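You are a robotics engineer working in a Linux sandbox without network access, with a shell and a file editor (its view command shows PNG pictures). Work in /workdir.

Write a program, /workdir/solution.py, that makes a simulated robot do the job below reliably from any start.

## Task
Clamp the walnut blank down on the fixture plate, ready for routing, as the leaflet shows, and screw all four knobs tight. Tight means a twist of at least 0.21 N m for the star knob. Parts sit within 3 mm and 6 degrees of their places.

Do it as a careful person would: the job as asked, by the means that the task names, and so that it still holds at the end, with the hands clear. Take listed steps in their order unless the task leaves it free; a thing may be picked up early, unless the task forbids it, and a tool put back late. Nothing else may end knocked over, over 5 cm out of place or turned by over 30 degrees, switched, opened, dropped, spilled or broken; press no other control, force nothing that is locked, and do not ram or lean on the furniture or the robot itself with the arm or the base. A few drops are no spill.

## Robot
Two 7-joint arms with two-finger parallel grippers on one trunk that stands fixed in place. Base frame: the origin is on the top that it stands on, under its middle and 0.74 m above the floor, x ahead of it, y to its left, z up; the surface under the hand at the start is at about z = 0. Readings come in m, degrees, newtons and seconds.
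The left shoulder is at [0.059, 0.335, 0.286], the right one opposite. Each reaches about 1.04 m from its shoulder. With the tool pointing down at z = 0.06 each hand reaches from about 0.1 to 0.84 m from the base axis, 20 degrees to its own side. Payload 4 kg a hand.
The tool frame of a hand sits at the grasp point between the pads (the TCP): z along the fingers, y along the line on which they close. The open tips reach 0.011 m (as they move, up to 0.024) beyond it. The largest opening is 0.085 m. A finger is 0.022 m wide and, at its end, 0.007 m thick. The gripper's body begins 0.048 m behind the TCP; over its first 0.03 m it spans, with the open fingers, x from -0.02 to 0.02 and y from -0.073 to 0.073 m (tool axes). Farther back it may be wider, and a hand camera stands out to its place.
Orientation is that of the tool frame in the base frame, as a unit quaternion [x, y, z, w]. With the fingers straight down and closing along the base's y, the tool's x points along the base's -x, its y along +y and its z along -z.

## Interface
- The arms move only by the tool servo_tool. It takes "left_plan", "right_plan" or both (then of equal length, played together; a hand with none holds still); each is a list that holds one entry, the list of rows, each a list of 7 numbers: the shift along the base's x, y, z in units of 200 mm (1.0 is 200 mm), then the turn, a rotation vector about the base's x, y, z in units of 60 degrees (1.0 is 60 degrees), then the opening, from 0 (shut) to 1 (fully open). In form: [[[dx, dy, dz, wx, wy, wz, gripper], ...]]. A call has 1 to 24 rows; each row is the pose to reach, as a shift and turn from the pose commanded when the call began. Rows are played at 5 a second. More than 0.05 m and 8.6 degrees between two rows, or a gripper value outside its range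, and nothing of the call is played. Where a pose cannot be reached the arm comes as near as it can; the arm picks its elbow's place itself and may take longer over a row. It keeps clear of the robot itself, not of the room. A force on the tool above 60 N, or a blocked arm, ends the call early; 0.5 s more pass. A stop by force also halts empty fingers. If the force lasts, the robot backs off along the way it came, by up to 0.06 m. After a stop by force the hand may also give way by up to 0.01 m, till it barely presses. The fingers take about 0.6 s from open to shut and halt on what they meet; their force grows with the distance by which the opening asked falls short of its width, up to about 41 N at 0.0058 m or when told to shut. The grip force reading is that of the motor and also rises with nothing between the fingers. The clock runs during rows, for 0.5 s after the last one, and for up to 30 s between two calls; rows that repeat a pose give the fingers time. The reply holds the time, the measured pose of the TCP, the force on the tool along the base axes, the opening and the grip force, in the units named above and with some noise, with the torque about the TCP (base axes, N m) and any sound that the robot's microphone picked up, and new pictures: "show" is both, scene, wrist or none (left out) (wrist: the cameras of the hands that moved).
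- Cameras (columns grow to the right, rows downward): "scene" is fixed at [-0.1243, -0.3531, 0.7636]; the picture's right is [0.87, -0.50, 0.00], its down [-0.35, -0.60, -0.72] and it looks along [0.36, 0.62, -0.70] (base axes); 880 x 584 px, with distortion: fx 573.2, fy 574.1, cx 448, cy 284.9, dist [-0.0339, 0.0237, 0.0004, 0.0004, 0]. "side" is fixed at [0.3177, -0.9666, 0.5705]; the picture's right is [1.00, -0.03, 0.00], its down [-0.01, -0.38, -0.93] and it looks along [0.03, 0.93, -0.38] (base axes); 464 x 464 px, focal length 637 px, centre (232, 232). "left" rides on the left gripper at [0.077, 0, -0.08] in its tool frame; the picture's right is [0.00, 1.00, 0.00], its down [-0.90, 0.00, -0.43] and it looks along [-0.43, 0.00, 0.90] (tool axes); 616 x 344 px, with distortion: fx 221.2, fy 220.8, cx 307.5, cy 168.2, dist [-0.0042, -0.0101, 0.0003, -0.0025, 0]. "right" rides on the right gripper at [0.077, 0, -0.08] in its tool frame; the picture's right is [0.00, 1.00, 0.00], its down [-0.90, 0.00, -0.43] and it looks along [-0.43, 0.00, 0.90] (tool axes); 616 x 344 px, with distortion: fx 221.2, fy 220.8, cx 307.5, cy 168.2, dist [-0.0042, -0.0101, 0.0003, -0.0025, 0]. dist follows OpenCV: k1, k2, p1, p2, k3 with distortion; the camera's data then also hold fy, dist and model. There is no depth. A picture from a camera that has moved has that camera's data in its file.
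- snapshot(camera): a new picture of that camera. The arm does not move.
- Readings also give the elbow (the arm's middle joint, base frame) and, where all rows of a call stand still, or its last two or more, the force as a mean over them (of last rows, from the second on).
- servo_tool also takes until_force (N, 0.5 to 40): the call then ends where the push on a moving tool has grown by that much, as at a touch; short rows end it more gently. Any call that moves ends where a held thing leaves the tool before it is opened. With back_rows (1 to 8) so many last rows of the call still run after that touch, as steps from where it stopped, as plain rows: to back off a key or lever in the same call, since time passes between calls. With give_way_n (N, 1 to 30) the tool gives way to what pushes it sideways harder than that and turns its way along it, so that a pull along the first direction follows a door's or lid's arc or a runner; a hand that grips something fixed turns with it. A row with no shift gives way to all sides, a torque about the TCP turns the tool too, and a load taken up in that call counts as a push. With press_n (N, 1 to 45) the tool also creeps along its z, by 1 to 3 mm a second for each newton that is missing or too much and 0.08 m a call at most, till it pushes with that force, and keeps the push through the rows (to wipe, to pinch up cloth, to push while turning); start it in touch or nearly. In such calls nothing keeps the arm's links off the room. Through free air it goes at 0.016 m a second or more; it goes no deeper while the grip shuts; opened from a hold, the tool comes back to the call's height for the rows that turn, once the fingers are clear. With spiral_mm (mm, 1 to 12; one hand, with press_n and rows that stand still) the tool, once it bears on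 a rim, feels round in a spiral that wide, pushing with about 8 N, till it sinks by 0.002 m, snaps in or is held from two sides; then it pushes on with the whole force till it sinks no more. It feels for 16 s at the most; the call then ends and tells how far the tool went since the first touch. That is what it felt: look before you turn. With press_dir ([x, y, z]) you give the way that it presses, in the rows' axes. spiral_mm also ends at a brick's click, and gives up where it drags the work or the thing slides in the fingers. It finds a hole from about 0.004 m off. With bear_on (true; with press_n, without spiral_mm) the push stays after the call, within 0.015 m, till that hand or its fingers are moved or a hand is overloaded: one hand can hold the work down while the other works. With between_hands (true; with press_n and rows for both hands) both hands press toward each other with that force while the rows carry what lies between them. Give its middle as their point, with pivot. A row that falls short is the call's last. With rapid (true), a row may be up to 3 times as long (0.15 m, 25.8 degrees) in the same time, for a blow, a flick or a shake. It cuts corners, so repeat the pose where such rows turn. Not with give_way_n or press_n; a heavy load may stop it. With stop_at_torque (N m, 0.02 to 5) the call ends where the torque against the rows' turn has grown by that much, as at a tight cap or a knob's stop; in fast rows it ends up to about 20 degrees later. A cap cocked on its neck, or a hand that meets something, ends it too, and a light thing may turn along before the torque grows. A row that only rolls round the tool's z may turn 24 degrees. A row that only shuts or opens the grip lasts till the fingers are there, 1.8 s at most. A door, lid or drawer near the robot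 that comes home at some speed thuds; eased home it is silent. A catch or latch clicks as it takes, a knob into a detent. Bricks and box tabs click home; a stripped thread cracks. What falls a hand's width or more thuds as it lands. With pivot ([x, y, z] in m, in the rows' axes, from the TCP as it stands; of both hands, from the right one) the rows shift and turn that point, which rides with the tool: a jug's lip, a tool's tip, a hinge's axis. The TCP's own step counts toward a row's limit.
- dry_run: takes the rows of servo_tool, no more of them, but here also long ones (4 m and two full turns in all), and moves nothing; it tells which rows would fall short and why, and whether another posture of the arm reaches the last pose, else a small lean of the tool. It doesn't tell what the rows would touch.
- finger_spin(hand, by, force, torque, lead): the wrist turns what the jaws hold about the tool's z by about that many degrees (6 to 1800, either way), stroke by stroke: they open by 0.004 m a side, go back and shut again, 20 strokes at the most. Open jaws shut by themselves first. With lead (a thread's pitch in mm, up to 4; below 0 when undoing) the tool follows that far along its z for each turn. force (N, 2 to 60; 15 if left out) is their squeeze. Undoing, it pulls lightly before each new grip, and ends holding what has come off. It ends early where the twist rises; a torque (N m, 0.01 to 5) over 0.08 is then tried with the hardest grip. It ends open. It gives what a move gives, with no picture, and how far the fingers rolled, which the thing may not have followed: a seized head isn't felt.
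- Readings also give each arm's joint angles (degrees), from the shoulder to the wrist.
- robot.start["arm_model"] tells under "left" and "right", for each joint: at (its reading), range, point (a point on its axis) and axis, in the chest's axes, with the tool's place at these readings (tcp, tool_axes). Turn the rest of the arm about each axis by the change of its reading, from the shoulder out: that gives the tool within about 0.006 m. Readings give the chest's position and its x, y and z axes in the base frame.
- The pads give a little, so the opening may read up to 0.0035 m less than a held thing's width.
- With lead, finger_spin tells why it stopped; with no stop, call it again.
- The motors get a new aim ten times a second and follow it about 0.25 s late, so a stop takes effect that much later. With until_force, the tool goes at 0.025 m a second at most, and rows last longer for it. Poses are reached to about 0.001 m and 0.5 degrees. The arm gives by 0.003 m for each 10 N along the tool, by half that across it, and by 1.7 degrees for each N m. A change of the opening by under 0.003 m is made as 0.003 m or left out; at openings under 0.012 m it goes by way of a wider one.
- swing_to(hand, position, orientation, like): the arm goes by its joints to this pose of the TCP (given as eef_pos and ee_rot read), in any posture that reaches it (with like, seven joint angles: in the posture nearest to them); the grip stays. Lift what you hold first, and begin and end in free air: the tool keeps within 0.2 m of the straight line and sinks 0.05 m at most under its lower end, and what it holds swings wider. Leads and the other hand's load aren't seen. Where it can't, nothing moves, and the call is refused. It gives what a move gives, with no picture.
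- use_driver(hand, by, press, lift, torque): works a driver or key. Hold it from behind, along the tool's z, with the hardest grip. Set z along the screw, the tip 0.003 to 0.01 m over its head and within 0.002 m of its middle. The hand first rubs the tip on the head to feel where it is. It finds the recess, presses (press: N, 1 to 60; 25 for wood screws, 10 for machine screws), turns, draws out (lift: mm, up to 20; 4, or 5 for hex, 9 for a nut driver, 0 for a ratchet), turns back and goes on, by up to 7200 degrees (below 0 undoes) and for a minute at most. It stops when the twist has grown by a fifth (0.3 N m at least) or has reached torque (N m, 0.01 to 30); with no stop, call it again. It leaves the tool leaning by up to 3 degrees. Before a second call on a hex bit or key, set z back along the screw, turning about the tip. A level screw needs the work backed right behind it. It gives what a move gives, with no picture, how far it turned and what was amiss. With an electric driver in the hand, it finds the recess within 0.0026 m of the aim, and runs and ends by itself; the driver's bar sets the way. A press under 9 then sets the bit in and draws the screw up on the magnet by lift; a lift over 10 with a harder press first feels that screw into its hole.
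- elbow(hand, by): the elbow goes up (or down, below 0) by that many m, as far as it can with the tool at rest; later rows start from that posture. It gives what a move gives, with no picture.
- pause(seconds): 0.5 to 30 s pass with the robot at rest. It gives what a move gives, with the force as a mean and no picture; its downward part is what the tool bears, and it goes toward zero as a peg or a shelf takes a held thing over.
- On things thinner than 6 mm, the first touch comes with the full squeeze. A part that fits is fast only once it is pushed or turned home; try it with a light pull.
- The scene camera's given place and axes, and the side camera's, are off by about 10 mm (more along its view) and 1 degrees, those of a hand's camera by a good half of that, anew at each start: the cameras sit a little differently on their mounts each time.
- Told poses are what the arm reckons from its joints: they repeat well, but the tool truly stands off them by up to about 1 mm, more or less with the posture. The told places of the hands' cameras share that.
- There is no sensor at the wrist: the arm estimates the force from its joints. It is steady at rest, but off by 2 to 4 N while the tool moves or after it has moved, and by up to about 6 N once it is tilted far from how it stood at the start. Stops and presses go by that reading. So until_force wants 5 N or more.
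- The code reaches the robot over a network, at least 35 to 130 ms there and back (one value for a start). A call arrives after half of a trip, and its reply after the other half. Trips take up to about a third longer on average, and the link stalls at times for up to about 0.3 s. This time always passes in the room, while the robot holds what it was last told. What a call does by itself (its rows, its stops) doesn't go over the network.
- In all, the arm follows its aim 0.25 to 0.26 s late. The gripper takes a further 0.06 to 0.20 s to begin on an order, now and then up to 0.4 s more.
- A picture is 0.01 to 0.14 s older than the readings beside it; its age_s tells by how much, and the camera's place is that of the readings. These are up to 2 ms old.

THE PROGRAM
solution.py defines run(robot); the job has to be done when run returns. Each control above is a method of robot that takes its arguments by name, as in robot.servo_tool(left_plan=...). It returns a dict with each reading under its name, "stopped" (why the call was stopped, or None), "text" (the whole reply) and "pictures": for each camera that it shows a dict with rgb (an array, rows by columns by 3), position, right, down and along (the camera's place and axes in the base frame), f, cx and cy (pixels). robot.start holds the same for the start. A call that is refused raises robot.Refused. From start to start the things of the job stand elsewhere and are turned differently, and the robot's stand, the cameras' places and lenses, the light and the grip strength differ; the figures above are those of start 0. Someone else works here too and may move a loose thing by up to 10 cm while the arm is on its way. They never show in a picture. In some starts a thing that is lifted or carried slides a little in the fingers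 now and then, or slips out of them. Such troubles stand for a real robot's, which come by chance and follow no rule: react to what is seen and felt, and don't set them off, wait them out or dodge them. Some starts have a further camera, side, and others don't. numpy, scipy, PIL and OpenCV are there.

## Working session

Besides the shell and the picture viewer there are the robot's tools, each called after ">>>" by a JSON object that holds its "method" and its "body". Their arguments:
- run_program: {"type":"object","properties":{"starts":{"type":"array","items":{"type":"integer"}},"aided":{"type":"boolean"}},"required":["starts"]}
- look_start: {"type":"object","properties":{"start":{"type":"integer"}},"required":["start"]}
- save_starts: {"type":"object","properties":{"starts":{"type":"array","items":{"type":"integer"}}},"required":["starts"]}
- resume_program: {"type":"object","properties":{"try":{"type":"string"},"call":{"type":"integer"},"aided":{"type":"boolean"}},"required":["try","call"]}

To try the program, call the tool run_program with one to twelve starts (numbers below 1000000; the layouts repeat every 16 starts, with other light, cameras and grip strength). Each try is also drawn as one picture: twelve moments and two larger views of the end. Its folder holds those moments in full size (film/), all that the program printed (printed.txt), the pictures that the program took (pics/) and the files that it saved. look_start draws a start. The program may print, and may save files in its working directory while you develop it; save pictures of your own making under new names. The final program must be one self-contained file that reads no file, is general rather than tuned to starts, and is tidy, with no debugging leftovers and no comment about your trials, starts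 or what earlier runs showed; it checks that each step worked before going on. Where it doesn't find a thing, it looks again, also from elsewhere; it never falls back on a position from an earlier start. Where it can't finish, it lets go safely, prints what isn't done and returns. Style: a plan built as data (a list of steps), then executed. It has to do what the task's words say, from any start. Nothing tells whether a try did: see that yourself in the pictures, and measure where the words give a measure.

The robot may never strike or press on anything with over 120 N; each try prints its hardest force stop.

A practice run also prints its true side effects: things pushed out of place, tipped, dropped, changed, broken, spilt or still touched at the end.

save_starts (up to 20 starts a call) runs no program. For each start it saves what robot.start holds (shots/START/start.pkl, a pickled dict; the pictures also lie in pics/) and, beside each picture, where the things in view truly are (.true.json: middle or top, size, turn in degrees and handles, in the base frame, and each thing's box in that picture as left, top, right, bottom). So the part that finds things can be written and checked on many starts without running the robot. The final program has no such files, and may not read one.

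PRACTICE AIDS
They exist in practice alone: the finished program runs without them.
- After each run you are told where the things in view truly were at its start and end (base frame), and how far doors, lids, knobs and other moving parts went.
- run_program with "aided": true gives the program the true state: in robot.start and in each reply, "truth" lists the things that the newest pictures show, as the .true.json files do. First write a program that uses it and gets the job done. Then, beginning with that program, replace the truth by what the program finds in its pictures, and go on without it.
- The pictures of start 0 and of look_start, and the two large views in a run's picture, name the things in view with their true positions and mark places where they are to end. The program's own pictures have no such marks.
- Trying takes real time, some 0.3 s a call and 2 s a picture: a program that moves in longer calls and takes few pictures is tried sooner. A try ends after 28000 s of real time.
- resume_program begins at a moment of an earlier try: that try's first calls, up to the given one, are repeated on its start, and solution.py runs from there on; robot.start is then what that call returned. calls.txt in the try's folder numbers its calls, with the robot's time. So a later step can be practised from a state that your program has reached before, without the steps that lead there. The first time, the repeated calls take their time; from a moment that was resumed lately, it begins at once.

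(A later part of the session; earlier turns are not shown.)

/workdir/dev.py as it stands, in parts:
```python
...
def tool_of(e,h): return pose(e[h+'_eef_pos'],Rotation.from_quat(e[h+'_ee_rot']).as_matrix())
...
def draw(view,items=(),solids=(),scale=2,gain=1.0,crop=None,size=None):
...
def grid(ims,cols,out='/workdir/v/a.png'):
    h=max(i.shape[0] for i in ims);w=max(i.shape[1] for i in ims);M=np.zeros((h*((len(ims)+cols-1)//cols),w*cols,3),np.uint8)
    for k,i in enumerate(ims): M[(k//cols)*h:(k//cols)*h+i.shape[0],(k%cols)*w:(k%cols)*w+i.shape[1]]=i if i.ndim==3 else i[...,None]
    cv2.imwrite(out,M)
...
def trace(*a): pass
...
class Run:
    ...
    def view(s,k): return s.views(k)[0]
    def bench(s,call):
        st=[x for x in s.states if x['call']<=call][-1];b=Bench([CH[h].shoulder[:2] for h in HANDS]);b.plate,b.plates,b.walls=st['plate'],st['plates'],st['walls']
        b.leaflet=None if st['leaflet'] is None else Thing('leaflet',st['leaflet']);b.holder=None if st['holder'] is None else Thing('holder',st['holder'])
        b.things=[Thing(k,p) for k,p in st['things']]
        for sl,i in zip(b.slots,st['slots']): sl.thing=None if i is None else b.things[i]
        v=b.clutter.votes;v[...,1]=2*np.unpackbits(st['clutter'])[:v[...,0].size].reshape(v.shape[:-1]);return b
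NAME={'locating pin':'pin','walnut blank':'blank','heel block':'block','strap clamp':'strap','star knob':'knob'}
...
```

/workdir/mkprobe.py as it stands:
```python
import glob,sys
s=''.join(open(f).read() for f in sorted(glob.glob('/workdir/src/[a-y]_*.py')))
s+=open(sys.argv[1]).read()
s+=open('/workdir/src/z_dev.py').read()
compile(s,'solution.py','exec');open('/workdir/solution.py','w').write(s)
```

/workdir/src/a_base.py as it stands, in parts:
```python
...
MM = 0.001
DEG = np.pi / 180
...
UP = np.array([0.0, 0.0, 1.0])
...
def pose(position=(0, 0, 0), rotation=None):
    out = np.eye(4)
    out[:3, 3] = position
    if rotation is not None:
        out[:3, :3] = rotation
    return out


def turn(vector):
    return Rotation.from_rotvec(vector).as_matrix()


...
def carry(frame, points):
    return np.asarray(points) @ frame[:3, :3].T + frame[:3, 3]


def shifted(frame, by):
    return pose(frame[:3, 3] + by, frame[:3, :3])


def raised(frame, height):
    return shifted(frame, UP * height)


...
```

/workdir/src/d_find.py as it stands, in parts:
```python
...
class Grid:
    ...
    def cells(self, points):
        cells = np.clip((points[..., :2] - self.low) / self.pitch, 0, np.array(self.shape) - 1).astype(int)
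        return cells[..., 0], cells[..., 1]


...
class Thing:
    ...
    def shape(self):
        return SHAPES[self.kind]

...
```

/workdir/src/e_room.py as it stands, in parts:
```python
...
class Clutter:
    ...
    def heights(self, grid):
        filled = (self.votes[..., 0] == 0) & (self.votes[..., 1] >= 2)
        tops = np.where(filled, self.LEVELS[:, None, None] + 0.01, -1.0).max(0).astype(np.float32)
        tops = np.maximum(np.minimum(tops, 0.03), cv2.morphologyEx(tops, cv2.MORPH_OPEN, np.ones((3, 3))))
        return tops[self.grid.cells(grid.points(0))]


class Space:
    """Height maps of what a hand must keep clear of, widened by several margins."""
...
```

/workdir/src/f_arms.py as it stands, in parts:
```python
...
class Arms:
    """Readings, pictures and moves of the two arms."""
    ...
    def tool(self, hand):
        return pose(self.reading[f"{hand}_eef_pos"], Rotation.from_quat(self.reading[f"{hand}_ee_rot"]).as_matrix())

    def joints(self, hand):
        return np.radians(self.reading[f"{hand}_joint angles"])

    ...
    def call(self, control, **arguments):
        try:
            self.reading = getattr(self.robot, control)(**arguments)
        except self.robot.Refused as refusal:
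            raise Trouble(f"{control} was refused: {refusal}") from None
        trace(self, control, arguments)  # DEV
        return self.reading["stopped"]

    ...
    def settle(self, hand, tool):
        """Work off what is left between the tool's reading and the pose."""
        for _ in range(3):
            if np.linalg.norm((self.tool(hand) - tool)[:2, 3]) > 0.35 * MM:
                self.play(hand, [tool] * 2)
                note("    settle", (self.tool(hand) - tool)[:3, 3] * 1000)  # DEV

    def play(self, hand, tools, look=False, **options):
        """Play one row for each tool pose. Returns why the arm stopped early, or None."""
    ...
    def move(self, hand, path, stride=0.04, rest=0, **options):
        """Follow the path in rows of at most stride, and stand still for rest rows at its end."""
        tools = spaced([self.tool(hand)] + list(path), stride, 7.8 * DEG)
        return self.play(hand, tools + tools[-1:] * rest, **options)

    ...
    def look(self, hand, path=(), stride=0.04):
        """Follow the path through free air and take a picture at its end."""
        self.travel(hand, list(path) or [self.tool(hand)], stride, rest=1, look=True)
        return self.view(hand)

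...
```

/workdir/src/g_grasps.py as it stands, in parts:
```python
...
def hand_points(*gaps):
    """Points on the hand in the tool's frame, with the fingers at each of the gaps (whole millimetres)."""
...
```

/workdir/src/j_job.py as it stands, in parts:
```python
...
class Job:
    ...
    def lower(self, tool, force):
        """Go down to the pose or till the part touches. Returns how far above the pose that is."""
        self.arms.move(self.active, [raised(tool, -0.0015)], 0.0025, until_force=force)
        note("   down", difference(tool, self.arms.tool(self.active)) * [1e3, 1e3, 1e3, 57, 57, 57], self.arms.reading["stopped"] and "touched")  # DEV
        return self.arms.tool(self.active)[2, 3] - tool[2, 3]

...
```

```bash
cd /workdir && cat > t23.py <<'E'
from dev import *
R=Run('019_start122');ims=[]
for k in (184,187): 
    v=R.view(k);ims.append(draw(v,scale=1.2,gain=1.2))
b=R.bench(183);H=b.clutter.heights(Space.GRID);g=Space.GRID
(x0,x1),(y0,y1)=g.cells(np.array([[0.1,-0.8,0],[0.65,-0.35,0]]))
im=cv2.applyColorMap((np.clip(H[x0:x1,y0:y1],0,0.2)*1275).astype(np.uint8),cv2.COLORMAP_JET)
for k,col in ((184,(255,255,255)),(190,(0,0,0))):
    P=carry(tool_of(R.trace[k-1],'right'),hand_points(34));P=P[P[:,2]<0.2];cx,cy=g.cells(P)
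    for a,c in zip(cx-x0,cy-y0): 
        if 0<=a<im.shape[0] and 0<=c<im.shape[1]: im[a,c]=col
ims.append(cv2.resize(im[::-1,::-1],None,fx=1.5,fy=1.5,interpolation=cv2.INTER_NEAREST))
ims.append(cv2.resize(cv2.imread(sorted(glob.glob(R.dir+'/film/*'))[-2]),(740,412)))
grid(ims,2);print([ (x['name'],x['centre'],x['size']) for x in R.trace[183]['truth'] if x['name'] not in NAME])
E
python3 t23.py
```

```text
[('steel liner', [0.4, -0.578, 0.063], [0.068, 0.067, 0.127])]
```

View /workdir/v/a.png

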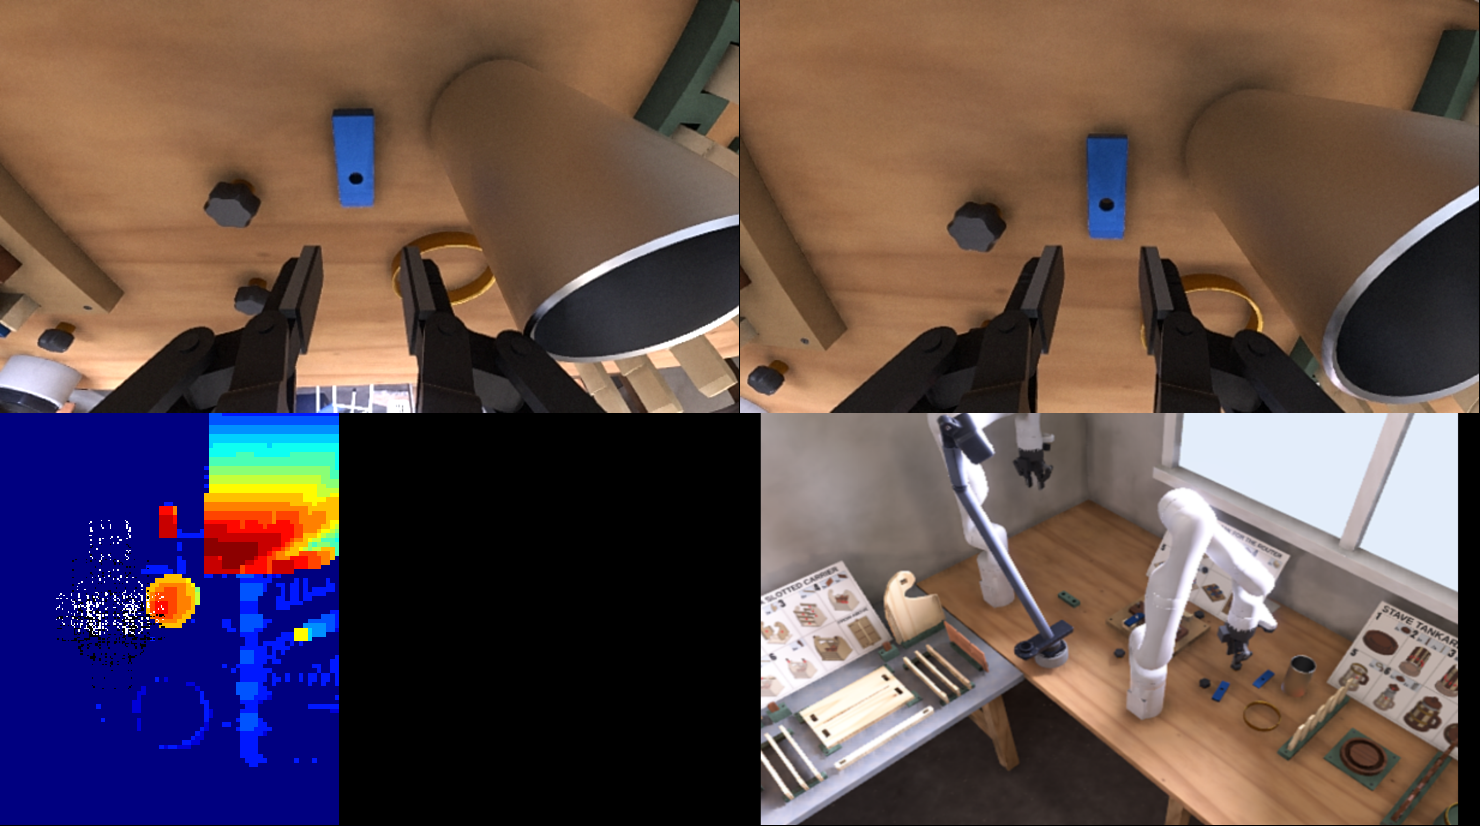

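```bash
cd /workdir && sed -n 260,264p runs/019_start119/calls.txt && cat > p_knob.py <<'E'

def run(robot):
    arms = Arms.__new__(Arms); arms.robot, arms.reading, arms.opening, arms.held = robot, robot.start, {"left": 0.0, "right": 0.05}, None
    hand = "left"
    def knob():
        T = arms.tool(hand)
        t = min((t for t in arms.reading["truth"] if t["name"] == "star knob"), key=lambda t: np.linalg.norm(np.array(t["centre"]) - T[:3, 3]))
        return "%s y%d t%d" % (np.round(np.array(t["centre"]) * 1000).astype(int), t["yaw"], t["tilt"])
    def say(w): print(" ", w, np.round((arms.tool(hand) - T0)[:3, 3] * 1000, 1), np.round(arms.reading["left_ft_force"]), np.round(np.degrees(arms.joints(hand))[[2, 6]]), knob(), (arms.reading["stopped"] or "")[30:70], [l for l in arms.reading["text"].split("\n") if "sound" in l.lower()] or "")
    def roll(T, deg): return pose(T[:3, 3], turn(-UP * deg * DEG) @ T[:3, :3])
    T0 = roll(arms.tool(hand), -85); T0[:3, 3] = [0.272, 0.0256, 0.0896 + 0.0055]
    arms.look(hand, [raised(T0, 0.015)]); say("over")
    for off in ((0, 0), (0.0015, 0), (0, -0.0025), (-0.0035, 0)):
        print("offset", off)
        T = shifted(T0, [*off, 0])
        arms.move(hand, [raised(T, 0.006)], 0.005, rest=1); arms.settle(hand, raised(T, 0.006))
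        arms.move(hand, [raised(T, -0.005)], 0.0025, until_force=8); say("touch")
        arms.play(hand, [arms.tool(hand)] * 3, press_n=5, press_dir=[0, 0, -1]); say("press")
        A = arms.tool(hand)
        arms.play(hand, [roll(A, d) for d in range(15, 151, 15)], press_n=5, press_dir=[0, 0, -1]); say("turned")
        arms.play(hand, [arms.tool(hand)] * 2); say("rest")
        A = arms.tool(hand)
        arms.play(hand, [raised(A, z * MM) for z in (1, 2, 3, 3, 3)]); say("pulled")
        arms.play(hand, [A] * 2)
        arms.play(hand, [raised(roll(A, -d), d / 200 * 0.002) for d in range(20, 201, 20)]); say("undone")
        arms.move(hand, [raised(arms.tool(hand), 0.008)], 0.002, until_force=12); say("lifted")
        if arms.reading["stopped"]: return
    arms.move(hand, [raised(T0, 0.006)], 0.005, rest=1); arms.settle(hand, raised(T0, 0.006))
    arms.move(hand, [raised(T0, -0.005)], 0.0025, until_force=8); say("touch")
    for by in (180, 360, 1800, 1800):
        arms.call("finger_spin", hand=hand, by=by, lead=1.25, torque=0.45, force=20); say("spin %s %s %s" % (arms.reading["fingers rolled"], arms.reading["strokes"], arms.reading["t"]))
E
python3 mkprobe.py p_knob.py
```

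```text
260 1055.8 s servo_tool
261 1057.5 s servo_tool
262 1061.2 s servo_tool
263 1062.6 s servo_tool
264 1063.7 s servo_tool
```

>>> {"method": "resume_program", "body": {"try": "019_start119", "call": 262, "aided": true}}

```text
start 119: the program ran to its end; ended at 1064 s after 1 calls; force stops 0; side effects: fx knob3 is still touched; picture: runs/020_start119/film.png
truly, at the start (base frame, m): locating pin middle [0.21, 0.386, 0.029], turned -90.0 degrees; locating pin middle [0.21, 0.334, 0.029], turned -90.0 degrees; walnut blank middle [0.314, 0.524, 0.01], turned 144.0 degrees; heel block middle [0.44, 0.119, 0.017], turned -76.0 degrees; strap clamp middle [0.368, -0.135, 0.006], turned 110.0 degrees; heel block middle [0.409, 0.267, 0.017], turned 113.0 degrees; strap clamp middle [0.11, 0.059, 0.006], turned 55.0 degrees; heel block middle [0.365, 0.351, 0.017], turned -23.0 degrees; strap clamp middle [0.452, -0.287, 0.006], turned -28.0 degrees; heel block middle [0.256, 0.245, 0.017], turned -100.0 degrees; strap clamp middle [0.275, -0.256, 0.006], turned -171.0 degrees; star knob middle [0.286, -0.092, 0.014], turned 65.0 degrees; star knob middle [0.372, -0.23, 0.014], turned -33.0 degrees; star knob middle [0.233, -0.151, 0.014], turned -46.0 degrees; star knob middle [0.104, -0.178, 0.014], turned 97.0 degrees; fixture leaflet middle [0.57, 0.073, 0.133], turned -89.0 degrees
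truly, at the end (base frame, m): locating pin middle [0.32, -0.014, 0.035], turned 1.0 degrees; locating pin middle [0.32, 0.154, 0.035], turned -90.0 degrees; walnut blank middle [0.32, 0.069, 0.034], turned 90.0 degrees; heel block middle [0.4, 0.115, 0.033], turned 90.0 degrees; strap clamp middle [0.374, 0.025, 0.049], turned -90.0 degrees; heel block middle [0.4, 0.025, 0.033], turned -90.0 degrees; strap clamp middle [0.267, 0.115, 0.049], turned 90.0 degrees; heel block middle [0.24, 0.025, 0.034], turned 90.0 degrees; strap clamp middle [0.374, 0.115, 0.049], turned -90.0 degrees; heel block middle [0.24, 0.115, 0.034], turned -90.0 degrees; strap clamp middle [0.266, 0.025, 0.049], turned 90.0 degrees; star knob middle [0.368, 0.115, 0.068], turned 169.0 degrees; star knob middle [0.372, -0.23, 0.014], turned -33.0 degrees; star knob middle [0.368, 0.025, 0.068], turned 31.0 degrees; star knob middle [0.273, 0.025, 0.09], turned 175.0 degrees; pale stave middle [0.213, -0.495, 0.067], turned -180.0 degrees
Traceback (most recent call last):
  File "solution.py", line 2041, in run
    _run(robot)
    ~~~~^^^^^^^
  File "solution.py", line 1976, in run
    arms.look(hand, [raised(T0, 0.015)]); say("over")
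    ~~~~~~~~~^^^^^^^^^^^^^^^^^^^^^^^^^^^
  File "solution.py", line 1039, in look
    return self.view(hand)
           ~~~~~~~~~^^^^^^
  File "solution.py", line 986, in view
    links = self.chains[side].links(self.joints(side))[0]
            ^^^^^^^^^^^
AttributeError: 'Arms' object has no attribute 'chains'

real 4 cpu 1 sim 1064
```

```bash
cd /workdir && ls && wc -l src/*.py && cat src/a_base.py src/b_shapes.py
```

```text
all8.sh
build.py
cal.pkl
dev.py
e1.py
e2.py
e3.py
e4.py
e5.py
ed.py
ev.pkl
geo0.py
geo1.py
geo2.py
geo3.py
mkprobe.py
mkresume.py
mont.py
notes.py
p_knob.py
p_short.py
p_torque.py
p_touch.py
pics
runs
shots
solution.py
src
start0
t1.py
t10.py
t11.py
t12.py
t13.py
t14.py
t15.py
t16.py
t17.py
t18.py
t19.py
t2.py
t20.py
t21.py
t22.py
t23.py
t3.py
t4.py
t5.py
t6.py
t7.py
t8.py
t9.py
tr.py
tt.py
v
vv.py
x1.pkl
x2.pkl
   162 src/a_base.py
   233 src/b_shapes.py
   237 src/c_vision.py
   195 src/d_find.py
   122 src/e_room.py
   118 src/f_arms.py
   124 src/g_grasps.py
   246 src/h_planner.py
   132 src/i_bench.py
   395 src/j_job.py
    50 src/z_dev.py
  2014 total
"""Clamp the walnut blank on the fixture plate: pins, blank, heel blocks, straps, knobs.

Poses are 4x4 matrices in the base frame, lengths are metres, and angles are
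radians unless a name or a comment says degrees.
"""
import contextlib
import functools
import itertools
from dataclasses import dataclass

import cv2
import numpy as np
from scipy.optimize import least_squares
from scipy.spatial import ConvexHull
from scipy.spatial.transform import Rotation

MM = 0.001
DEG = np.pi / 180
HANDS = ("left", "right")
UP = np.array([0.0, 0.0, 1.0])


class Trouble(Exception):
    """A step did not go as planned."""


class OutOfReach(Trouble):
    """An arm has fallen short of a pose."""


# ---------------------------------------------------------------- poses

def pose(position=(0, 0, 0), rotation=None):
    out = np.eye(4)
    out[:3, 3] = position
    if rotation is not None:
        out[:3, :3] = rotation
    return out


def turn(vector):
    return Rotation.from_rotvec(vector).as_matrix()


def turn_vector(rotation):
    return Rotation.from_matrix(rotation).as_rotvec()


def flat_pose(x, y, z=0.0, yaw=0.0):
    return pose((x, y, z), turn(UP * yaw))


def inverse(frame):
    return pose(-frame[:3, :3].T @ frame[:3, 3], frame[:3, :3].T)


def carry(frame, points):
    return np.asarray(points) @ frame[:3, :3].T + frame[:3, 3]


def shifted(frame, by):
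    return pose(frame[:3, 3] + by, frame[:3, :3])


def raised(frame, height):
    return shifted(frame, UP * height)


def nudged(frame, step):
    """The frame after a small shift and turn (six numbers) along its own axes."""
    return frame @ pose(step[:3], turn(step[3:]))


def difference(frame, other):
    """The six numbers that nudge frame onto other."""
    between = inverse(frame) @ other
    return np.r_[between[:3, 3], turn_vector(between[:3, :3])]


def flat_distance(a, b):
    return float(np.linalg.norm(a[:2, 3] - b[:2, 3]))


def unit(vectors):
    return vectors / np.maximum(np.linalg.norm(vectors, axis=-1, keepdims=True), 1e-12)


def wrap(angle):
    return (angle + np.pi) % (2 * np.pi) - np.pi


def pointing_down(yaw, tilt=0.0):
    """Tool axes with the fingers down, turned about the upright and leaning about the closing line."""
    return turn(UP * yaw) @ turn([0, tilt, 0]) @ np.diag([-1.0, 1.0, -1.0])


# ---------------------------------------------------------------- kinematics

class Chain:
    """The joints of one arm, solved for many poses at once with the elbow upright."""

    FREE = [0, 1, 3, 4, 5, 6]

    def __init__(self, model, chest):
        self.home = np.radians(model["at"])
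        self.limits = np.radians(model["range"])
        self.points = np.array(model["point"]) + chest
        self.axes = unit(np.array(model["axis"]))
        axes = Rotation.from_matrix(np.array(model["tool_axes"]).T).as_matrix()
        self.tool = pose(np.array(model["tcp"]) + chest, axes)
        self.shoulder = np.r_[self.points[0, :2], self.points[1, 2]]
        self.upper = np.linalg.norm(self.points[3] - self.points[1])
        self.fore = np.linalg.norm(self.points[5] - self.points[3])
        self.hand = np.linalg.norm(self.tool[:3, 3] - self.points[5])

    def forward(self, joints):
        """Tool poses, and each joint's point and axis, for rows of joint angles."""
        joints = np.atleast_2d(joints)
        frame = np.tile(np.eye(4), (len(joints), 1, 1))
        points, axes = [], []
        for k, (point, axis) in enumerate(zip(self.points, self.axes)):
            points.append(frame[:, :3, :3] @ point + frame[:, :3, 3])
            axes.append(frame[:, :3, :3] @ axis)
            step = np.tile(np.eye(4), (len(joints), 1, 1))
            step[:, :3, :3] = turn(np.outer(joints[:, k] - self.home[k], axis))
            step[:, :3, 3] = point - step[:, :3, :3] @ point
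            frame = frame @ step
        return frame @ self.tool, np.stack(points, 1), np.stack(axes, 1)

    def links(self, joints):
        """The foot, shoulder, elbow, wrist and a point over the palm, for rows of joint angles."""
        tools, points, _ = self.forward(joints)
        foot = points[:, 0] * [1, 1, 0]
        return np.stack([foot, points[:, 1], points[:, 3], points[:, 5], tools[:, :3, 3] - 0.1 * tools[:, :3, 2]], 1)

    def solve(self, tools):
        """Joint angles for the tool poses, and how far (radians) each stays inside its limits."""
        tools = np.asarray(tools).reshape(-1, 4, 4)
        wrist = tools[:, :3, 3] - self.hand * tools[:, :3, 2] - self.shoulder
        reach = np.clip(np.linalg.norm(wrist, axis=1), 0.15, self.upper + self.fore - 0.002)
        bend = np.arccos((reach ** 2 - self.upper ** 2 - self.fore ** 2) / (2 * self.upper * self.fore))
        lean = np.arctan2(np.hypot(wrist[:, 0], wrist[:, 1]), wrist[:, 2])
        joints = np.zeros((len(tools), 7))
        joints[:, 0] = np.arctan2(wrist[:, 1], wrist[:, 0]) * self.axes[0, 2]
        joints[:, 1] = lean - np.arctan2(self.fore * np.sin(bend), self.upper + self.fore * np.cos(bend))
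        joints[:, 3] = bend
        joints[:, 5] = np.maximum(np.pi - joints[:, 1] - bend, 0.5)
        now, _, axes = self.forward(joints)
        sine = np.sum(np.cross(now[:, :3, 0], tools[:, :3, 0]) * axes[:, 6], 1)
        joints[:, 6] = np.arctan2(sine, np.sum(now[:, :3, 0] * tools[:, :3, 0], 1))
        for _ in range(10):
            now, points, axes = self.forward(joints)
            miss = np.c_[tools[:, :3, 3] - now[:, :3, 3],
                         turn_vector(tools[:, :3, :3] @ now[:, :3, :3].transpose(0, 2, 1))]
            slopes = np.concatenate([np.cross(axes, now[:, None, :3, 3] - points), axes], 2)[:, self.FREE]
            normal = slopes @ slopes.transpose(0, 2, 1) + 1e-5 * np.eye(6)
            step = np.linalg.solve(normal, slopes @ miss[..., None])[..., 0]
            joints[:, self.FREE] += np.clip(step, -0.5, 0.5)
        joints = wrap(joints)
        room = np.minimum(joints - self.limits[:, 0], self.limits[:, 1] - joints).min(1)
        room = np.minimum(room, np.minimum(joints[:, 3], joints[:, 5]) - 15 * DEG)
        return joints, np.where(np.linalg.norm(miss, axis=1) < 1e-3, room, -1.0)


# ---------------------------------------------------------------- shapes

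class Solid:
    """A convex body: the points p with planes @ (p, 1) <= 0."""

    def __init__(self, corners, planes=None):
        self.corners = np.asarray(corners, float).reshape(-1, 3)
        if planes is None:
            planes = np.unique(ConvexHull(self.corners).equations.round(6), axis=0)
        self.planes = planes
        self.middle = (self.corners.min(0) + self.corners.max(0)) / 2
        self.radius = np.linalg.norm(self.corners - self.middle, axis=1).max()

    def at(self, frame):
        return Solid(carry(frame, self.corners), self.planes @ inverse(frame))

    def distance(self, points):
        """A lower bound of the distance, below zero inside."""
        return (points @ self.planes[:, :3].T + self.planes[:, 3]).max(-1)

    def crossing(self, starts, steps, grow=0.0):
        """Where the lines start + t * step enter and leave, as values of t."""
        outside = starts @ self.planes[:, :3].T + self.planes[:, 3] - grow
        rate = steps @ self.planes[:, :3].T
        rate = np.where(np.abs(rate) < 1e-9, 1e-9, rate)
        t = -outside / rate
        return np.where(rate < 0, t, -np.inf).max(-1), np.where(rate > 0, t, np.inf).min(-1)

    def hides(self, eye, points, grow=0.0):
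        rays, hidden = points - eye, np.zeros(len(points), bool)
        along = np.clip(rays @ (self.middle - eye) / np.sum(rays * rays, 1), 0, 1)
        near = np.sum((eye + along[:, None] * rays - self.middle) ** 2, 1) < (self.radius + 2 * MM) ** 2
        if near.any():
            enter, leave = self.crossing(eye, rays[near], grow)
            hidden[near] = (enter < leave) & (enter < 1) & (leave > 0)
        return hidden


class Shape:
    """Points along a thing's edges, with the faces that meet there, and its convex bodies."""

    def __init__(self, slack=0.4 * MM):
        self.rows, self.solids, self.slack = [], [], slack

    def edge(self, a, b, face, other, spacing, dark_inside=False):
        count = max(1, round(np.linalg.norm(b - a) / spacing))
        weight = np.linalg.norm(b - a) / count
        for t in (np.arange(count) + 0.5) / count:
            self.rows.append(np.r_[a + t * (b - a), unit(b - a), face, other, dark_inside, weight])

    def loft(self, rings, spacing=2.5 * MM, solid=True):
        """A body through the rings, each of them anticlockwise seen from the next."""
        rings = np.asarray(rings, float)
        ahead = np.roll(rings, -1, 1)
        axis = unit(np.cross(rings[0], ahead[0]).sum(0))
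        faces = unit(np.cross(ahead[1:] - rings[:-1], rings[1:] - ahead[:-1]))
        bands = np.concatenate([np.broadcast_to(-axis, rings[:1].shape), faces,
                                np.broadcast_to(axis, rings[:1].shape)])
        for i, k in itertools.product(range(len(rings)), range(rings.shape[1])):
            self.edge(rings[i, k], ahead[i, k], bands[i, k], bands[i + 1, k], spacing)
            if i:
                self.edge(rings[i - 1, k], rings[i, k], faces[i - 1, k - 1], faces[i - 1, k], spacing)
        if solid:
            self.solids.append(Solid(rings))
        return self

    def opening(self, ring, spacing=2.5 * MM):
        """The rim of a dark hollow, anticlockwise seen from outside."""
        ahead = np.roll(ring, -1, 0)
        face = unit(np.cross(ring, ahead).sum(0))
        for a, b in zip(ring, ahead):
            self.edge(a, b, face, face, spacing, True)
        return self

    def finish(self):
        rows = np.array(self.rows)
        self.points, self.tangents = rows[:, 0:3], rows[:, 3:6]
        self.faces, self.others = rows[:, 6:9], rows[:, 9:12]
        self.hollow, self.lengths = rows[:, 12] > 0, rows[:, 13]
        self.crease = np.sum(self.faces * self.others, 1) < 0.6
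        self.corners = np.vstack([solid.corners for solid in self.solids])
        self.middle = (self.corners.min(0) + self.corners.max(0)) / 2
        self.radius = np.linalg.norm(self.corners - self.middle, axis=1).max()
        return self

    def at(self, frame):
        return [solid.at(frame) for solid in self.solids]

    def outline(self, eye):
        """The edge points seen from eye (in the shape's frame), and which of them lie on its contour."""
        sight = eye - self.points
        front, other = np.sum(self.faces * sight, 1) > 0, np.sum(self.others * sight, 1) > 0
        contour = front != other
        chosen = np.flatnonzero(contour | (front & other & (self.crease | self.hollow)))
        for solid in self.solids:
            chosen = chosen[~solid.hides(eye, self.points[chosen], -self.slack)]
        return chosen, contour[chosen]


def circle(radius, z, x=0.0, y=0.0, count=24, lobe=0.0):
    """A ring given in millimetres; lobe is the height of its six waves."""
    angles = np.arange(count) * 2 * np.pi / count
    radii = radius + lobe * np.cos(6 * angles)
    return np.c_[x + radii * np.cos(angles), y + radii * np.sin(angles), np.full(count, z)] * MM


def oblong(half_x, half_y, z, x=0.0, y=0.0):
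    return np.array([[x + i * half_x, y + j * half_y, z] for i, j in ((1, 1), (-1, 1), (-1, -1), (1, -1))]) * MM


def slab(half_x, half_y, low, high, x=0.0, y=0.0):
    return [oblong(half_x, half_y, z, x, y) for z in (low, high)]


def extruded(profile, half_width):
    """Two rings from an anticlockwise (x, z) profile in millimetres, drawn along y."""
    return [np.array([[x, y, z] for x, z in profile]) * MM for y in (half_width, -half_width)]


# Sizes in millimetres, in the plate's frame: x runs along the straps, y along the blank.
PLATE_TOP, PIN_DEPTH, POCKET_DEPTH, STUD_TOP, BLANK_HEIGHT, STRAP_HEIGHT = 24, 14, 7, 61.5, 19, 12
PIN_Y, STUD_X, STUD_Y, POCKET_X = 84, 48, 45, 80
HOLDER_PINS, HOLDER_FLOOR = 26, 4
CORNERS = ((1, 1), (-1, -1), (1, -1), (-1, 1))


def plate_shape():
    shape = Shape().loft(slab(104.7, 124.8, 0, PLATE_TOP), 7 * MM)
    for i, j in CORNERS:
        shape.opening(oblong(10.6, 20.6, PLATE_TOP, i * POCKET_X, j * STUD_Y), 3.5 * MM)
        shape.solids.append(Solid([circle(4.3, z, i * STUD_X, j * STUD_Y, 10) for z in (PLATE_TOP, STUD_TOP)]))
    for j in (1, -1):
        shape.opening(circle(6.2, PLATE_TOP, 0, j * PIN_Y, 16))
    return shape.finish()


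def blank_shape():
    shape = Shape().loft(slab(100, 28, 0, BLANK_HEIGHT), 4 * MM)
    for x in (PIN_Y, -PIN_Y):
        shape.opening(circle(6.5, BLANK_HEIGHT, x, 0, 16)).opening(circle(6.5, 0, x, 0, 16)[::-1])
    return shape.finish()


def block_shape():
    half = [(18.5, 0), (20, 1.5), (20, 33), (14.5, 33), (12.8, 31), (12.8, 26)]
    shape = Shape().loft(extruded(half + [(-x, z) for x, z in half[::-1]], 10), 2 * MM, solid=False)
    shape.solids = [Solid(slab(20, 10, 0, 26)), Solid(slab(3.3, 10, 20, 33, 16.7)), Solid(slab(3.3, 10, 20, 33, -16.7))]
    shape.slack = 1.2 * MM
    return shape.finish()


def strap_shape():
    """The origin is under the hole, and the nose points along x."""
    shape = Shape().loft(extruded([(-44, 0), (31, 0), (31, 4), (17, STRAP_HEIGHT), (-44, STRAP_HEIGHT)], 12))
    return shape.opening(circle(4.7, STRAP_HEIGHT, count=14)).opening(circle(4.7, 0, count=14)[::-1]).finish()


def knob_shape():
    head = [circle(radius, z, count=48, lobe=lobe)
            for radius, z, lobe in ((13, 11.5, 0), (15.4, 13, 1.3), (15.4, 24, 1.3), (13, 27, 1.2))]
    shape = Shape(1.3 * MM).loft(head, solid=False).loft([circle(9, 0), circle(9, 11.5)])
    shape.solids.append(Solid([ring[np.isin(np.arange(48) % 8, (0, 1, 7))] for ring in head]))
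    return shape.finish()


def pin_shape():
    return Shape().loft([circle(r, z) for r, z in ((5, 0), (6, 1.5), (6, 48.5), (5, 50))], 2 * MM).finish()


def pin_top_shape():
    """A standing pin mirrors its surroundings, and only its flat end shows well."""
    return Shape().loft([circle(5.5, z) for z in (49.6, 49.8)], 1.5 * MM).finish()


def holder_shape():
    """The block that holds the pins, with its screw and their ends."""
    shape = Shape().loft(slab(40, 14, 0, 17))
    for radius, z, x in ((3.6, 17, 0), (5.5, HOLDER_FLOOR + 49.6, HOLDER_PINS), (5.5, HOLDER_FLOOR + 49.6, -HOLDER_PINS)):
        shape.loft([circle(radius, z + k, x, count=16) for k in (0, 0.2)], solid=False)
    return shape.finish()


def leaflet_shape():
    """The origin is in the middle of the lower edge, and the sheet leans back along x."""
    return Shape().loft(extruded([(0, 0), (193, 0), (147, 264), (144, 265)], 211), 8 * MM).finish()


SHAPES = {"plate": plate_shape(), "blank": blank_shape(), "block": block_shape(), "strap": strap_shape(),
          "knob": knob_shape(), "pin": pin_shape(), "pin top": pin_top_shape(), "holder": holder_shape(),
          "leaflet": leaflet_shape()}


# ---------------------------------------------------------------- the robot's own shape

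OPEN = 0.085
CAMERA = np.array([0.077, 0.0, -0.08])      # where a hand's camera is meant to sit, in the tool's frame


def tip_reach(gap):
    """How far the fingertips stand beyond the tool's origin: they advance as they close."""
    return np.sqrt(0.0571 ** 2 - (gap / 2 - 0.005) ** 2) - 0.0325


def finger_solids(gap):
    """The fingers and their links in the tool's frame."""
    half, tip = gap / 2 / MM, tip_reach(gap) / MM
    crank = 63 + 0.14 * half
    outlines = [(11, [(half, tip), (half + 7, tip), (half + 13, tip - 22), (half + 13, tip - 38), (half, tip - 38)]),
                (13.5, [(half + 2, tip - 38), (half + 14, tip - 34), (half + 31, tip - 47), (half + 31, tip - 57),
                        (half + 2, tip - 52)]),
                (19.5, [(half + 2, tip - 44), (half + 12, tip - 42), (20, -82), (6, -76)]),
                (13.5, [(half + 19, tip - 53), (half + 31, tip - 48), (crank + 4, -76), (crank, -95), (30, -95)])]
    return [Solid(np.array([[x, side * y, z] for x in (width, -width) for y, z in outline]) * MM)
            for side in (1, -1) for width, outline in outlines]


def rod(a, b, radius):
    """An eight-sided body round the line from a to b."""
    along = unit(b - a)
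    across = unit(np.cross(along, [0.6, 0.64, 0.48]))
    ring = turn(np.outer(np.arange(8) * np.pi / 4, along)) @ across * radius * 1.08
    return Solid(np.vstack([a + ring, b + ring]))


PALM = Solid(np.vstack([oblong(20, 30, -64), oblong(31, 38, -84), circle(40, -110, count=12), circle(42, -150, count=12)]))
HOUSINGS = [Solid(slab(17, 22, -118, -72, 90)), Solid(slab(25, 12, -140, -105, 60)), Solid(slab(19, 22, -148, -98, -57)),
            Solid(slab(24, 46, -195, -145, 64)), Solid([circle(46, z, count=12) for z in (-150, -350)])]
MAST = (np.array([0.0, 0.0, 0.1]), np.array([-0.18, 0.0, 0.8]), 0.02)
TRUNK = [Solid([circle(48, 0, count=16), circle(48, 50, count=16)]), Solid(slab(35, 30, 50, 90)),
         Solid(slab(88, 26, 82, 104, -18)), rod(*MAST)]
ARM_RADIUS = 0.05
```

```bash
cd /workdir && cat src/c_vision.py
```

```text
# ---------------------------------------------------------------- pictures

class View:
    """One picture of a hand camera. mounts maps each hand to its camera's correction."""

    def __init__(self, picture, hand, tool, gap, mounts, arms=()):
        self.hand, self.tool, self.gap, self.mounts = hand, tool, gap, mounts
        self.rgb = np.ascontiguousarray(picture["rgb"][..., :3])
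        self.image = cv2.GaussianBlur(self.rgb.astype(np.float32), (0, 0), 0.7)
        axes = np.array([picture["right"], picture["down"], picture["along"]]).T
        self.told = pose(carry(tool, CAMERA), Rotation.from_matrix(axes).as_matrix())
        self.focal = np.array([picture["f"], picture.get("fy", picture["f"])])
        self.centre = np.array([picture["cx"], picture["cy"]])
        self.lens = np.array(picture.get("dist", np.zeros(5)), float)
        self.size = np.array(self.rgb.shape[1::-1])
        self.fingers = [solid.at(tool) for solid in finger_solids(gap) + [PALM]]
        self.robot = self.fingers + TRUNK + list(arms)

    @property
    def camera(self):
        return nudged(self.told, self.mounts[self.hand])

    def project(self, points):
        """Pixel positions of the points, and whether each lies within the picture."""
        local = carry(inverse(self.camera), points)
        depth = np.maximum(local[..., 2], 1e-3)
        x, y = np.clip(local[..., 0] / depth, -1.8, 1.8), np.clip(local[..., 1] / depth, -1.1, 1.1)
        k1, k2, p1, p2, k3 = self.lens
        r2 = x * x + y * y
        radial = 1 + r2 * (k1 + r2 * (k2 + r2 * k3))
        pixels = np.stack([x * radial + 2 * p1 * x * y + p2 * (r2 + 2 * x * x),
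                           y * radial + p1 * (r2 + 2 * y * y) + 2 * p2 * x * y], -1) * self.focal + self.centre
        return pixels, (local[..., 2] > 0.02) & np.all((pixels > 3) & (pixels < self.size - 4), -1)

    def on_level(self, pixels, height):
        """The points at that height which the pixels show."""
        matrix = np.array([[self.focal[0], 0, self.centre[0]], [0, self.focal[1], self.centre[1]], [0, 0, 1]])
        flat = cv2.undistortPoints(np.asarray(pixels, float).reshape(-1, 1, 2), matrix, self.lens)[:, 0]
        camera = self.camera
        rays = np.c_[flat, np.ones(len(flat))] @ camera[:3, :3].T
        return camera[:3, 3] + rays * ((height - camera[2, 3]) / np.minimum(rays[:, 2], -0.05))[:, None]

    def sees(self, points, blockers=()):
        """Which points lie in the picture and are hidden neither by the robot nor by the blockers."""
        seen, eye = self.project(points)[1], self.camera[:3, 3]
        for solid in self.robot:
            seen &= ~solid.hides(eye, points, 0.8 * MM)
        for solid in blockers:
            seen &= ~solid.hides(eye, points, 0.0)
        return seen

    def covered(self, solids, grow=0):
        """A mask of the pixels that the solids cover."""
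        mask, camera = np.zeros(self.rgb.shape[:2], np.uint8), inverse(self.camera)
        for solid in solids:
            corners = solid.corners[carry(camera, solid.corners)[:, 2] > 0.005]
            if len(corners) >= 3:
                pairs = corners[np.linspace(0, len(corners) - 1, min(len(corners), 16)).astype(int)]
                points = np.vstack([corners, ((pairs[:, None] + pairs) / 2).reshape(-1, 3)])
                cv2.fillConvexPoly(mask, cv2.convexHull(self.project(points)[0].round().astype(np.int32)), 1)
        return cv2.dilate(mask, np.ones((2 * grow + 1,) * 2, np.uint8)) > 0


def sample(image, pixels, how=cv2.INTER_LINEAR):
    """The image's values at a 2-D grid of pixel positions."""
    pixels = pixels.astype(np.float32)
    return cv2.remap(image, pixels[..., 0], pixels[..., 1], how, borderMode=cv2.BORDER_REPLICATE)


def edge_normals(view, points, tangents):
    """Pixel positions of edge points, and unit normals to the left of the edge seen from outside."""
    pixels = view.project(points)[0]
    along = (view.project(points + 1e-4 * tangents)[0] - pixels) / 1e-4
    return pixels, unit(np.c_[along[:, 1], -along[:, 0]]), np.linalg.norm(along, axis=1)


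def find_edges(view, pixels, normals, hollow, reach):
    """The offset along each normal of the best edge within reach pixels, and that edge's contrast."""
    steps = np.arange(-reach - 1.5, reach + 1.51, 0.5)
    line = pixels[:, None] + steps[:, None] * normals[:, None]
    sideways = np.c_[-normals[:, 1], normals[:, 0]][:, None]
    profile = sum(sample(view.image, line + k * sideways, cv2.INTER_CUBIC) for k in (-0.8, 0, 0.8)) / 3
    slope = profile[:, 2:] - profile[:, :-2]
    strength = np.where(hollow[:, None], -slope.sum(2) / np.sqrt(3), np.linalg.norm(slope, axis=2))
    before, here, after = strength[:, :-2], strength[:, 1:-1], strength[:, 2:]
    peaks = np.where((here >= before) & (here >= after), np.maximum(here, 0), 0)
    best = np.argmax(np.sqrt(peaks) * np.exp(-0.5 * (steps[2:-2] / reach) ** 2), 1)[:, None]
    before, here, after, peak = (np.take_along_axis(a, best, 1)[:, 0] for a in (before, here, after, peaks))
    return steps[2:-2][best[:, 0]] + 0.25 * (before - after) / np.minimum(before - 2 * here + after, -1e-6), peak


@dataclass
class Fit:
    pose: np.ndarray
    support: float      # share of the visible edges that the picture bears out
    visible: float      # share of the edges that are in sight
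    information: np.ndarray


def fit(shape, start, views, spread, axes=None, blockers=(), reaches=(5, 3, 2, 1.5, 1.5)):
    """Move the shape until its edges lie on those of the pictures.

    spread holds the expected shifts and turns along the axes of the frame axes.
    """
    axes = pose(carry(start, shape.middle)) if axes is None else axes
    local, prior = inverse(axes) @ start, np.diag(1 / np.square(spread))
    step, normal, support, visible = np.zeros(6), prior, 0.0, 0.0
    for reach in reaches:
        now = nudged(axes, step) @ local
        slopes, misses, weights, lengths, whole = [], [], [], [], 1e-9
        for view in views:
            camera = view.camera
            chosen, _ = shape.outline(carry(inverse(now), camera[:3, 3]))
            whole += shape.lengths[chosen].sum()
            chosen = chosen[view.sees(carry(now, shape.points[chosen]), blockers)]
            if not len(chosen):
                continue
            points = carry(now, shape.points[chosen])
            pixels, normals, scale = edge_normals(view, points, shape.tangents[chosen] @ now[:3, :3].T)
            offsets, contrast = find_edges(view, pixels, normals, shape.hollow[chosen], reach)
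            seen = carry(inverse(camera), points)
            pull = normals * view.focal / seen[:, 2:]
            pull = np.c_[pull, -np.sum(pull * seen[:, :2], 1) / seen[:, 2]] @ camera[:3, :3].T @ axes[:3, :3]
            slopes.append(np.c_[pull, np.cross(carry(inverse(axes), points) - step[:3], pull)])
            misses.append(offsets)
            lengths.append(np.c_[shape.lengths[chosen], shape.lengths[chosen] * scale])
            weights.append(np.clip((contrast - 2.5) / 8, 0, 1))
        if not slopes:
            return Fit(now, 0.0, 0.0, prior)
        slopes, misses, weights, lengths = map(np.concatenate, (slopes, misses, weights, lengths))
        share = np.minimum(lengths[:, 1] / 4, 1)
        change = np.zeros(6)
        for _ in range(4):
            trust = weights * share / (1 + ((misses - slopes @ change) / (0.3 * reach)) ** 2) ** 2 / 0.4 ** 2
            normal = slopes.T @ (trust[:, None] * slopes) + prior
            change = np.linalg.solve(normal, slopes.T @ (trust * misses) - prior @ step)
        step = step + change
        agree = np.clip(2 * weights, 0, 1) * np.exp(-0.5 * ((misses - slopes @ change) / 0.7) ** 2)
        support, visible = float(agree @ lengths[:, 1] / lengths[:, 1].sum()), lengths[:, 0].sum() / whole
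    return Fit(nudged(axes, step) @ local, support, visible, normal)


def spread(x, y, z, about_x, about_y, about_z):
    """Expected shifts in millimetres and turns in degrees, as fit takes them."""
    return np.r_[np.array([x, y, z]) * MM, np.array([about_x, about_y, about_z]) * DEG]


LYING = spread(10, 10, 0.7, 0.2, 0.2, 20)


@functools.lru_cache(maxsize=32)
def gradient(view):
    """The picture's gradient, at each pixel from the colour that changes most."""
    gx, gy = (cv2.Sobel(view.image, cv2.CV_32F, *d, scale=1 / 8) for d in ((1, 0), (0, 1)))
    best = np.argmax(gx * gx + gy * gy, 2)[..., None]
    both = np.concatenate([np.take_along_axis(g, best, 2) for g in (gx, gy)], 2)
    return both / np.sqrt(np.sum(both * both, 2, keepdims=True) + 4.0 ** 2)


def match(shape, frame, view, shifts, colour=None, blockers=()):
    """How well the picture bears out the shape at frame, moved by each of the shifts, from 0 to 1.

    colour is a map of how well each pixel suits the thing.
    """
    chosen, contour = shape.outline(carry(inverse(frame), view.camera[:3, 3]))
    seen = view.sees(carry(frame, shape.points[chosen]), blockers)
    if seen.sum() < max(6, 0.3 * len(seen)):
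        return np.zeros(len(shifts))
    chosen, contour = chosen[seen][::1 + seen.sum() // 120], contour[seen][::1 + seen.sum() // 120]
    points, middle = carry(frame, shape.points[chosen]), carry(frame, shape.middle)
    _, normals, scale = edge_normals(view, points, shape.tangents[chosen] @ frame[:3, :3].T)
    weights = scale * shape.lengths[chosen] * np.where(contour | shape.hollow[chosen], 1, 0.5)
    across = np.sum(sample(gradient(view), view.project(points + shifts[:, None])[0]) * normals, 2)
    score = np.where(shape.hollow[chosen], -across * np.abs(across), across ** 2) @ weights / weights.sum()
    if colour is None:
        return score
    inner = middle + 0.75 * (points - middle)
    return 0.65 * score + 0.35 * sample(colour, view.project(inner + shifts[:, None])[0]).mean(1)


def search(shape, start, view, within, yaws, colour=None):
    """The best score and pose of the shape near start, shifted level by up to within and turned by one of yaws."""
    middle = carry(start, shape.middle)
    pitch = 1.2 * np.linalg.norm(view.camera[:3, 3] - middle) / view.focal[0]
    span = np.arange(-(within // pitch), within // pitch + 1) * pitch
    shifts = np.array([[x, y, 0] for x in span for y in span])
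    best = (0.0, start)
    for yaw in yaws:
        now = pose(middle, turn(UP * yaw)) @ shifted(start, -middle)
        scores = match(shape, now, view, shifts, colour)
        if scores.max() > best[0]:
            best = (float(scores.max()), shifted(now, shifts[np.argmax(scores)]))
    return best


def best_shift(shape, frame, view, along, low, high, blockers=()):
    """How far from frame the picture shows the shape along a direction, between low and high. In doubt it is zero."""
    shifts, across = np.arange(low, high, 0.5 * MM), np.linalg.svd([along])[2][1:]
    aside = np.array(list(itertools.product((-1, 0, 1), repeat=2))) @ across * 0.6 * MM
    scores = match(shape, frame, view, (shifts[:, None, None] * along + aside).reshape(-1, 3), None, blockers)
    scores = scores.reshape(len(shifts), -1).max(1) + 0.01
    return shifts[np.argmax(scores * (1 + 0.25 * np.exp(-(shifts / (2 * MM)) ** 2)))]


def sight_plate(view, start, within, yaws):
    """The plate as one view shows it, allowing for a camera that is nearer or farther than told."""
    shape, sight = SHAPES["plate"], start[:3, 3] - view.camera[:3, 3]
    matches = [search(shape, shifted(start, sight * k), view, within, yaws) for k in np.arange(-4, 5) * 0.022]
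    fits = [fit(shape, rough, [view], spread(8, 8, 6, 1, 1, 2), rough, (), (4, 3, 2, 1.5, 1.5))
            for _, rough in sorted(matches, key=lambda match: -match[0])[:3]]
    return max(fits, key=lambda seen: seen.support)


def level(frame):
    return flat_pose(*frame[:2, 3], yaw=np.arctan2(frame[1, 0], frame[0, 0]))


def calibrate(sightings, plate):
    """A hand camera's correction, the plate's pose and the doubt left, from (told camera, plate fit) pairs."""
    terms = []
    for told, seen in sightings:
        lever = np.eye(6)
        lever[:3, 3:] = np.cross(np.eye(3), -carry(inverse(seen.pose), told[:3, 3]))
        noise = lever @ np.diag(spread(0.15, 0.15, 0.15, 0.04, 0.04, 0.04) ** 2) @ lever.T
        weight = np.linalg.inv(np.linalg.cholesky(np.linalg.inv(seen.information) + noise))
        terms.append((told, inverse(told) @ seen.pose, weight))
    prior = np.r_[spread(7, 7, 12, 0.8, 0.8, 0.8), spread(30, 30, 0.3, 0.08, 0.08, 10)]

    def misses(x):
        rows = [weight @ difference(nudged(level(plate), x[6:]), nudged(told, x[:6]) @ seen) for told, seen, weight in terms]
        return np.concatenate(rows + [x / prior])

    result = least_squares(misses, np.zeros(12), x_scale=MM, loss="soft_l1", f_scale=2.0)
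    doubt = np.sqrt(np.diag(np.linalg.inv(result.jac.T @ result.jac)))[:3].max()
    return result.x[:6], nudged(level(plate), result.x[6:]), doubt
```

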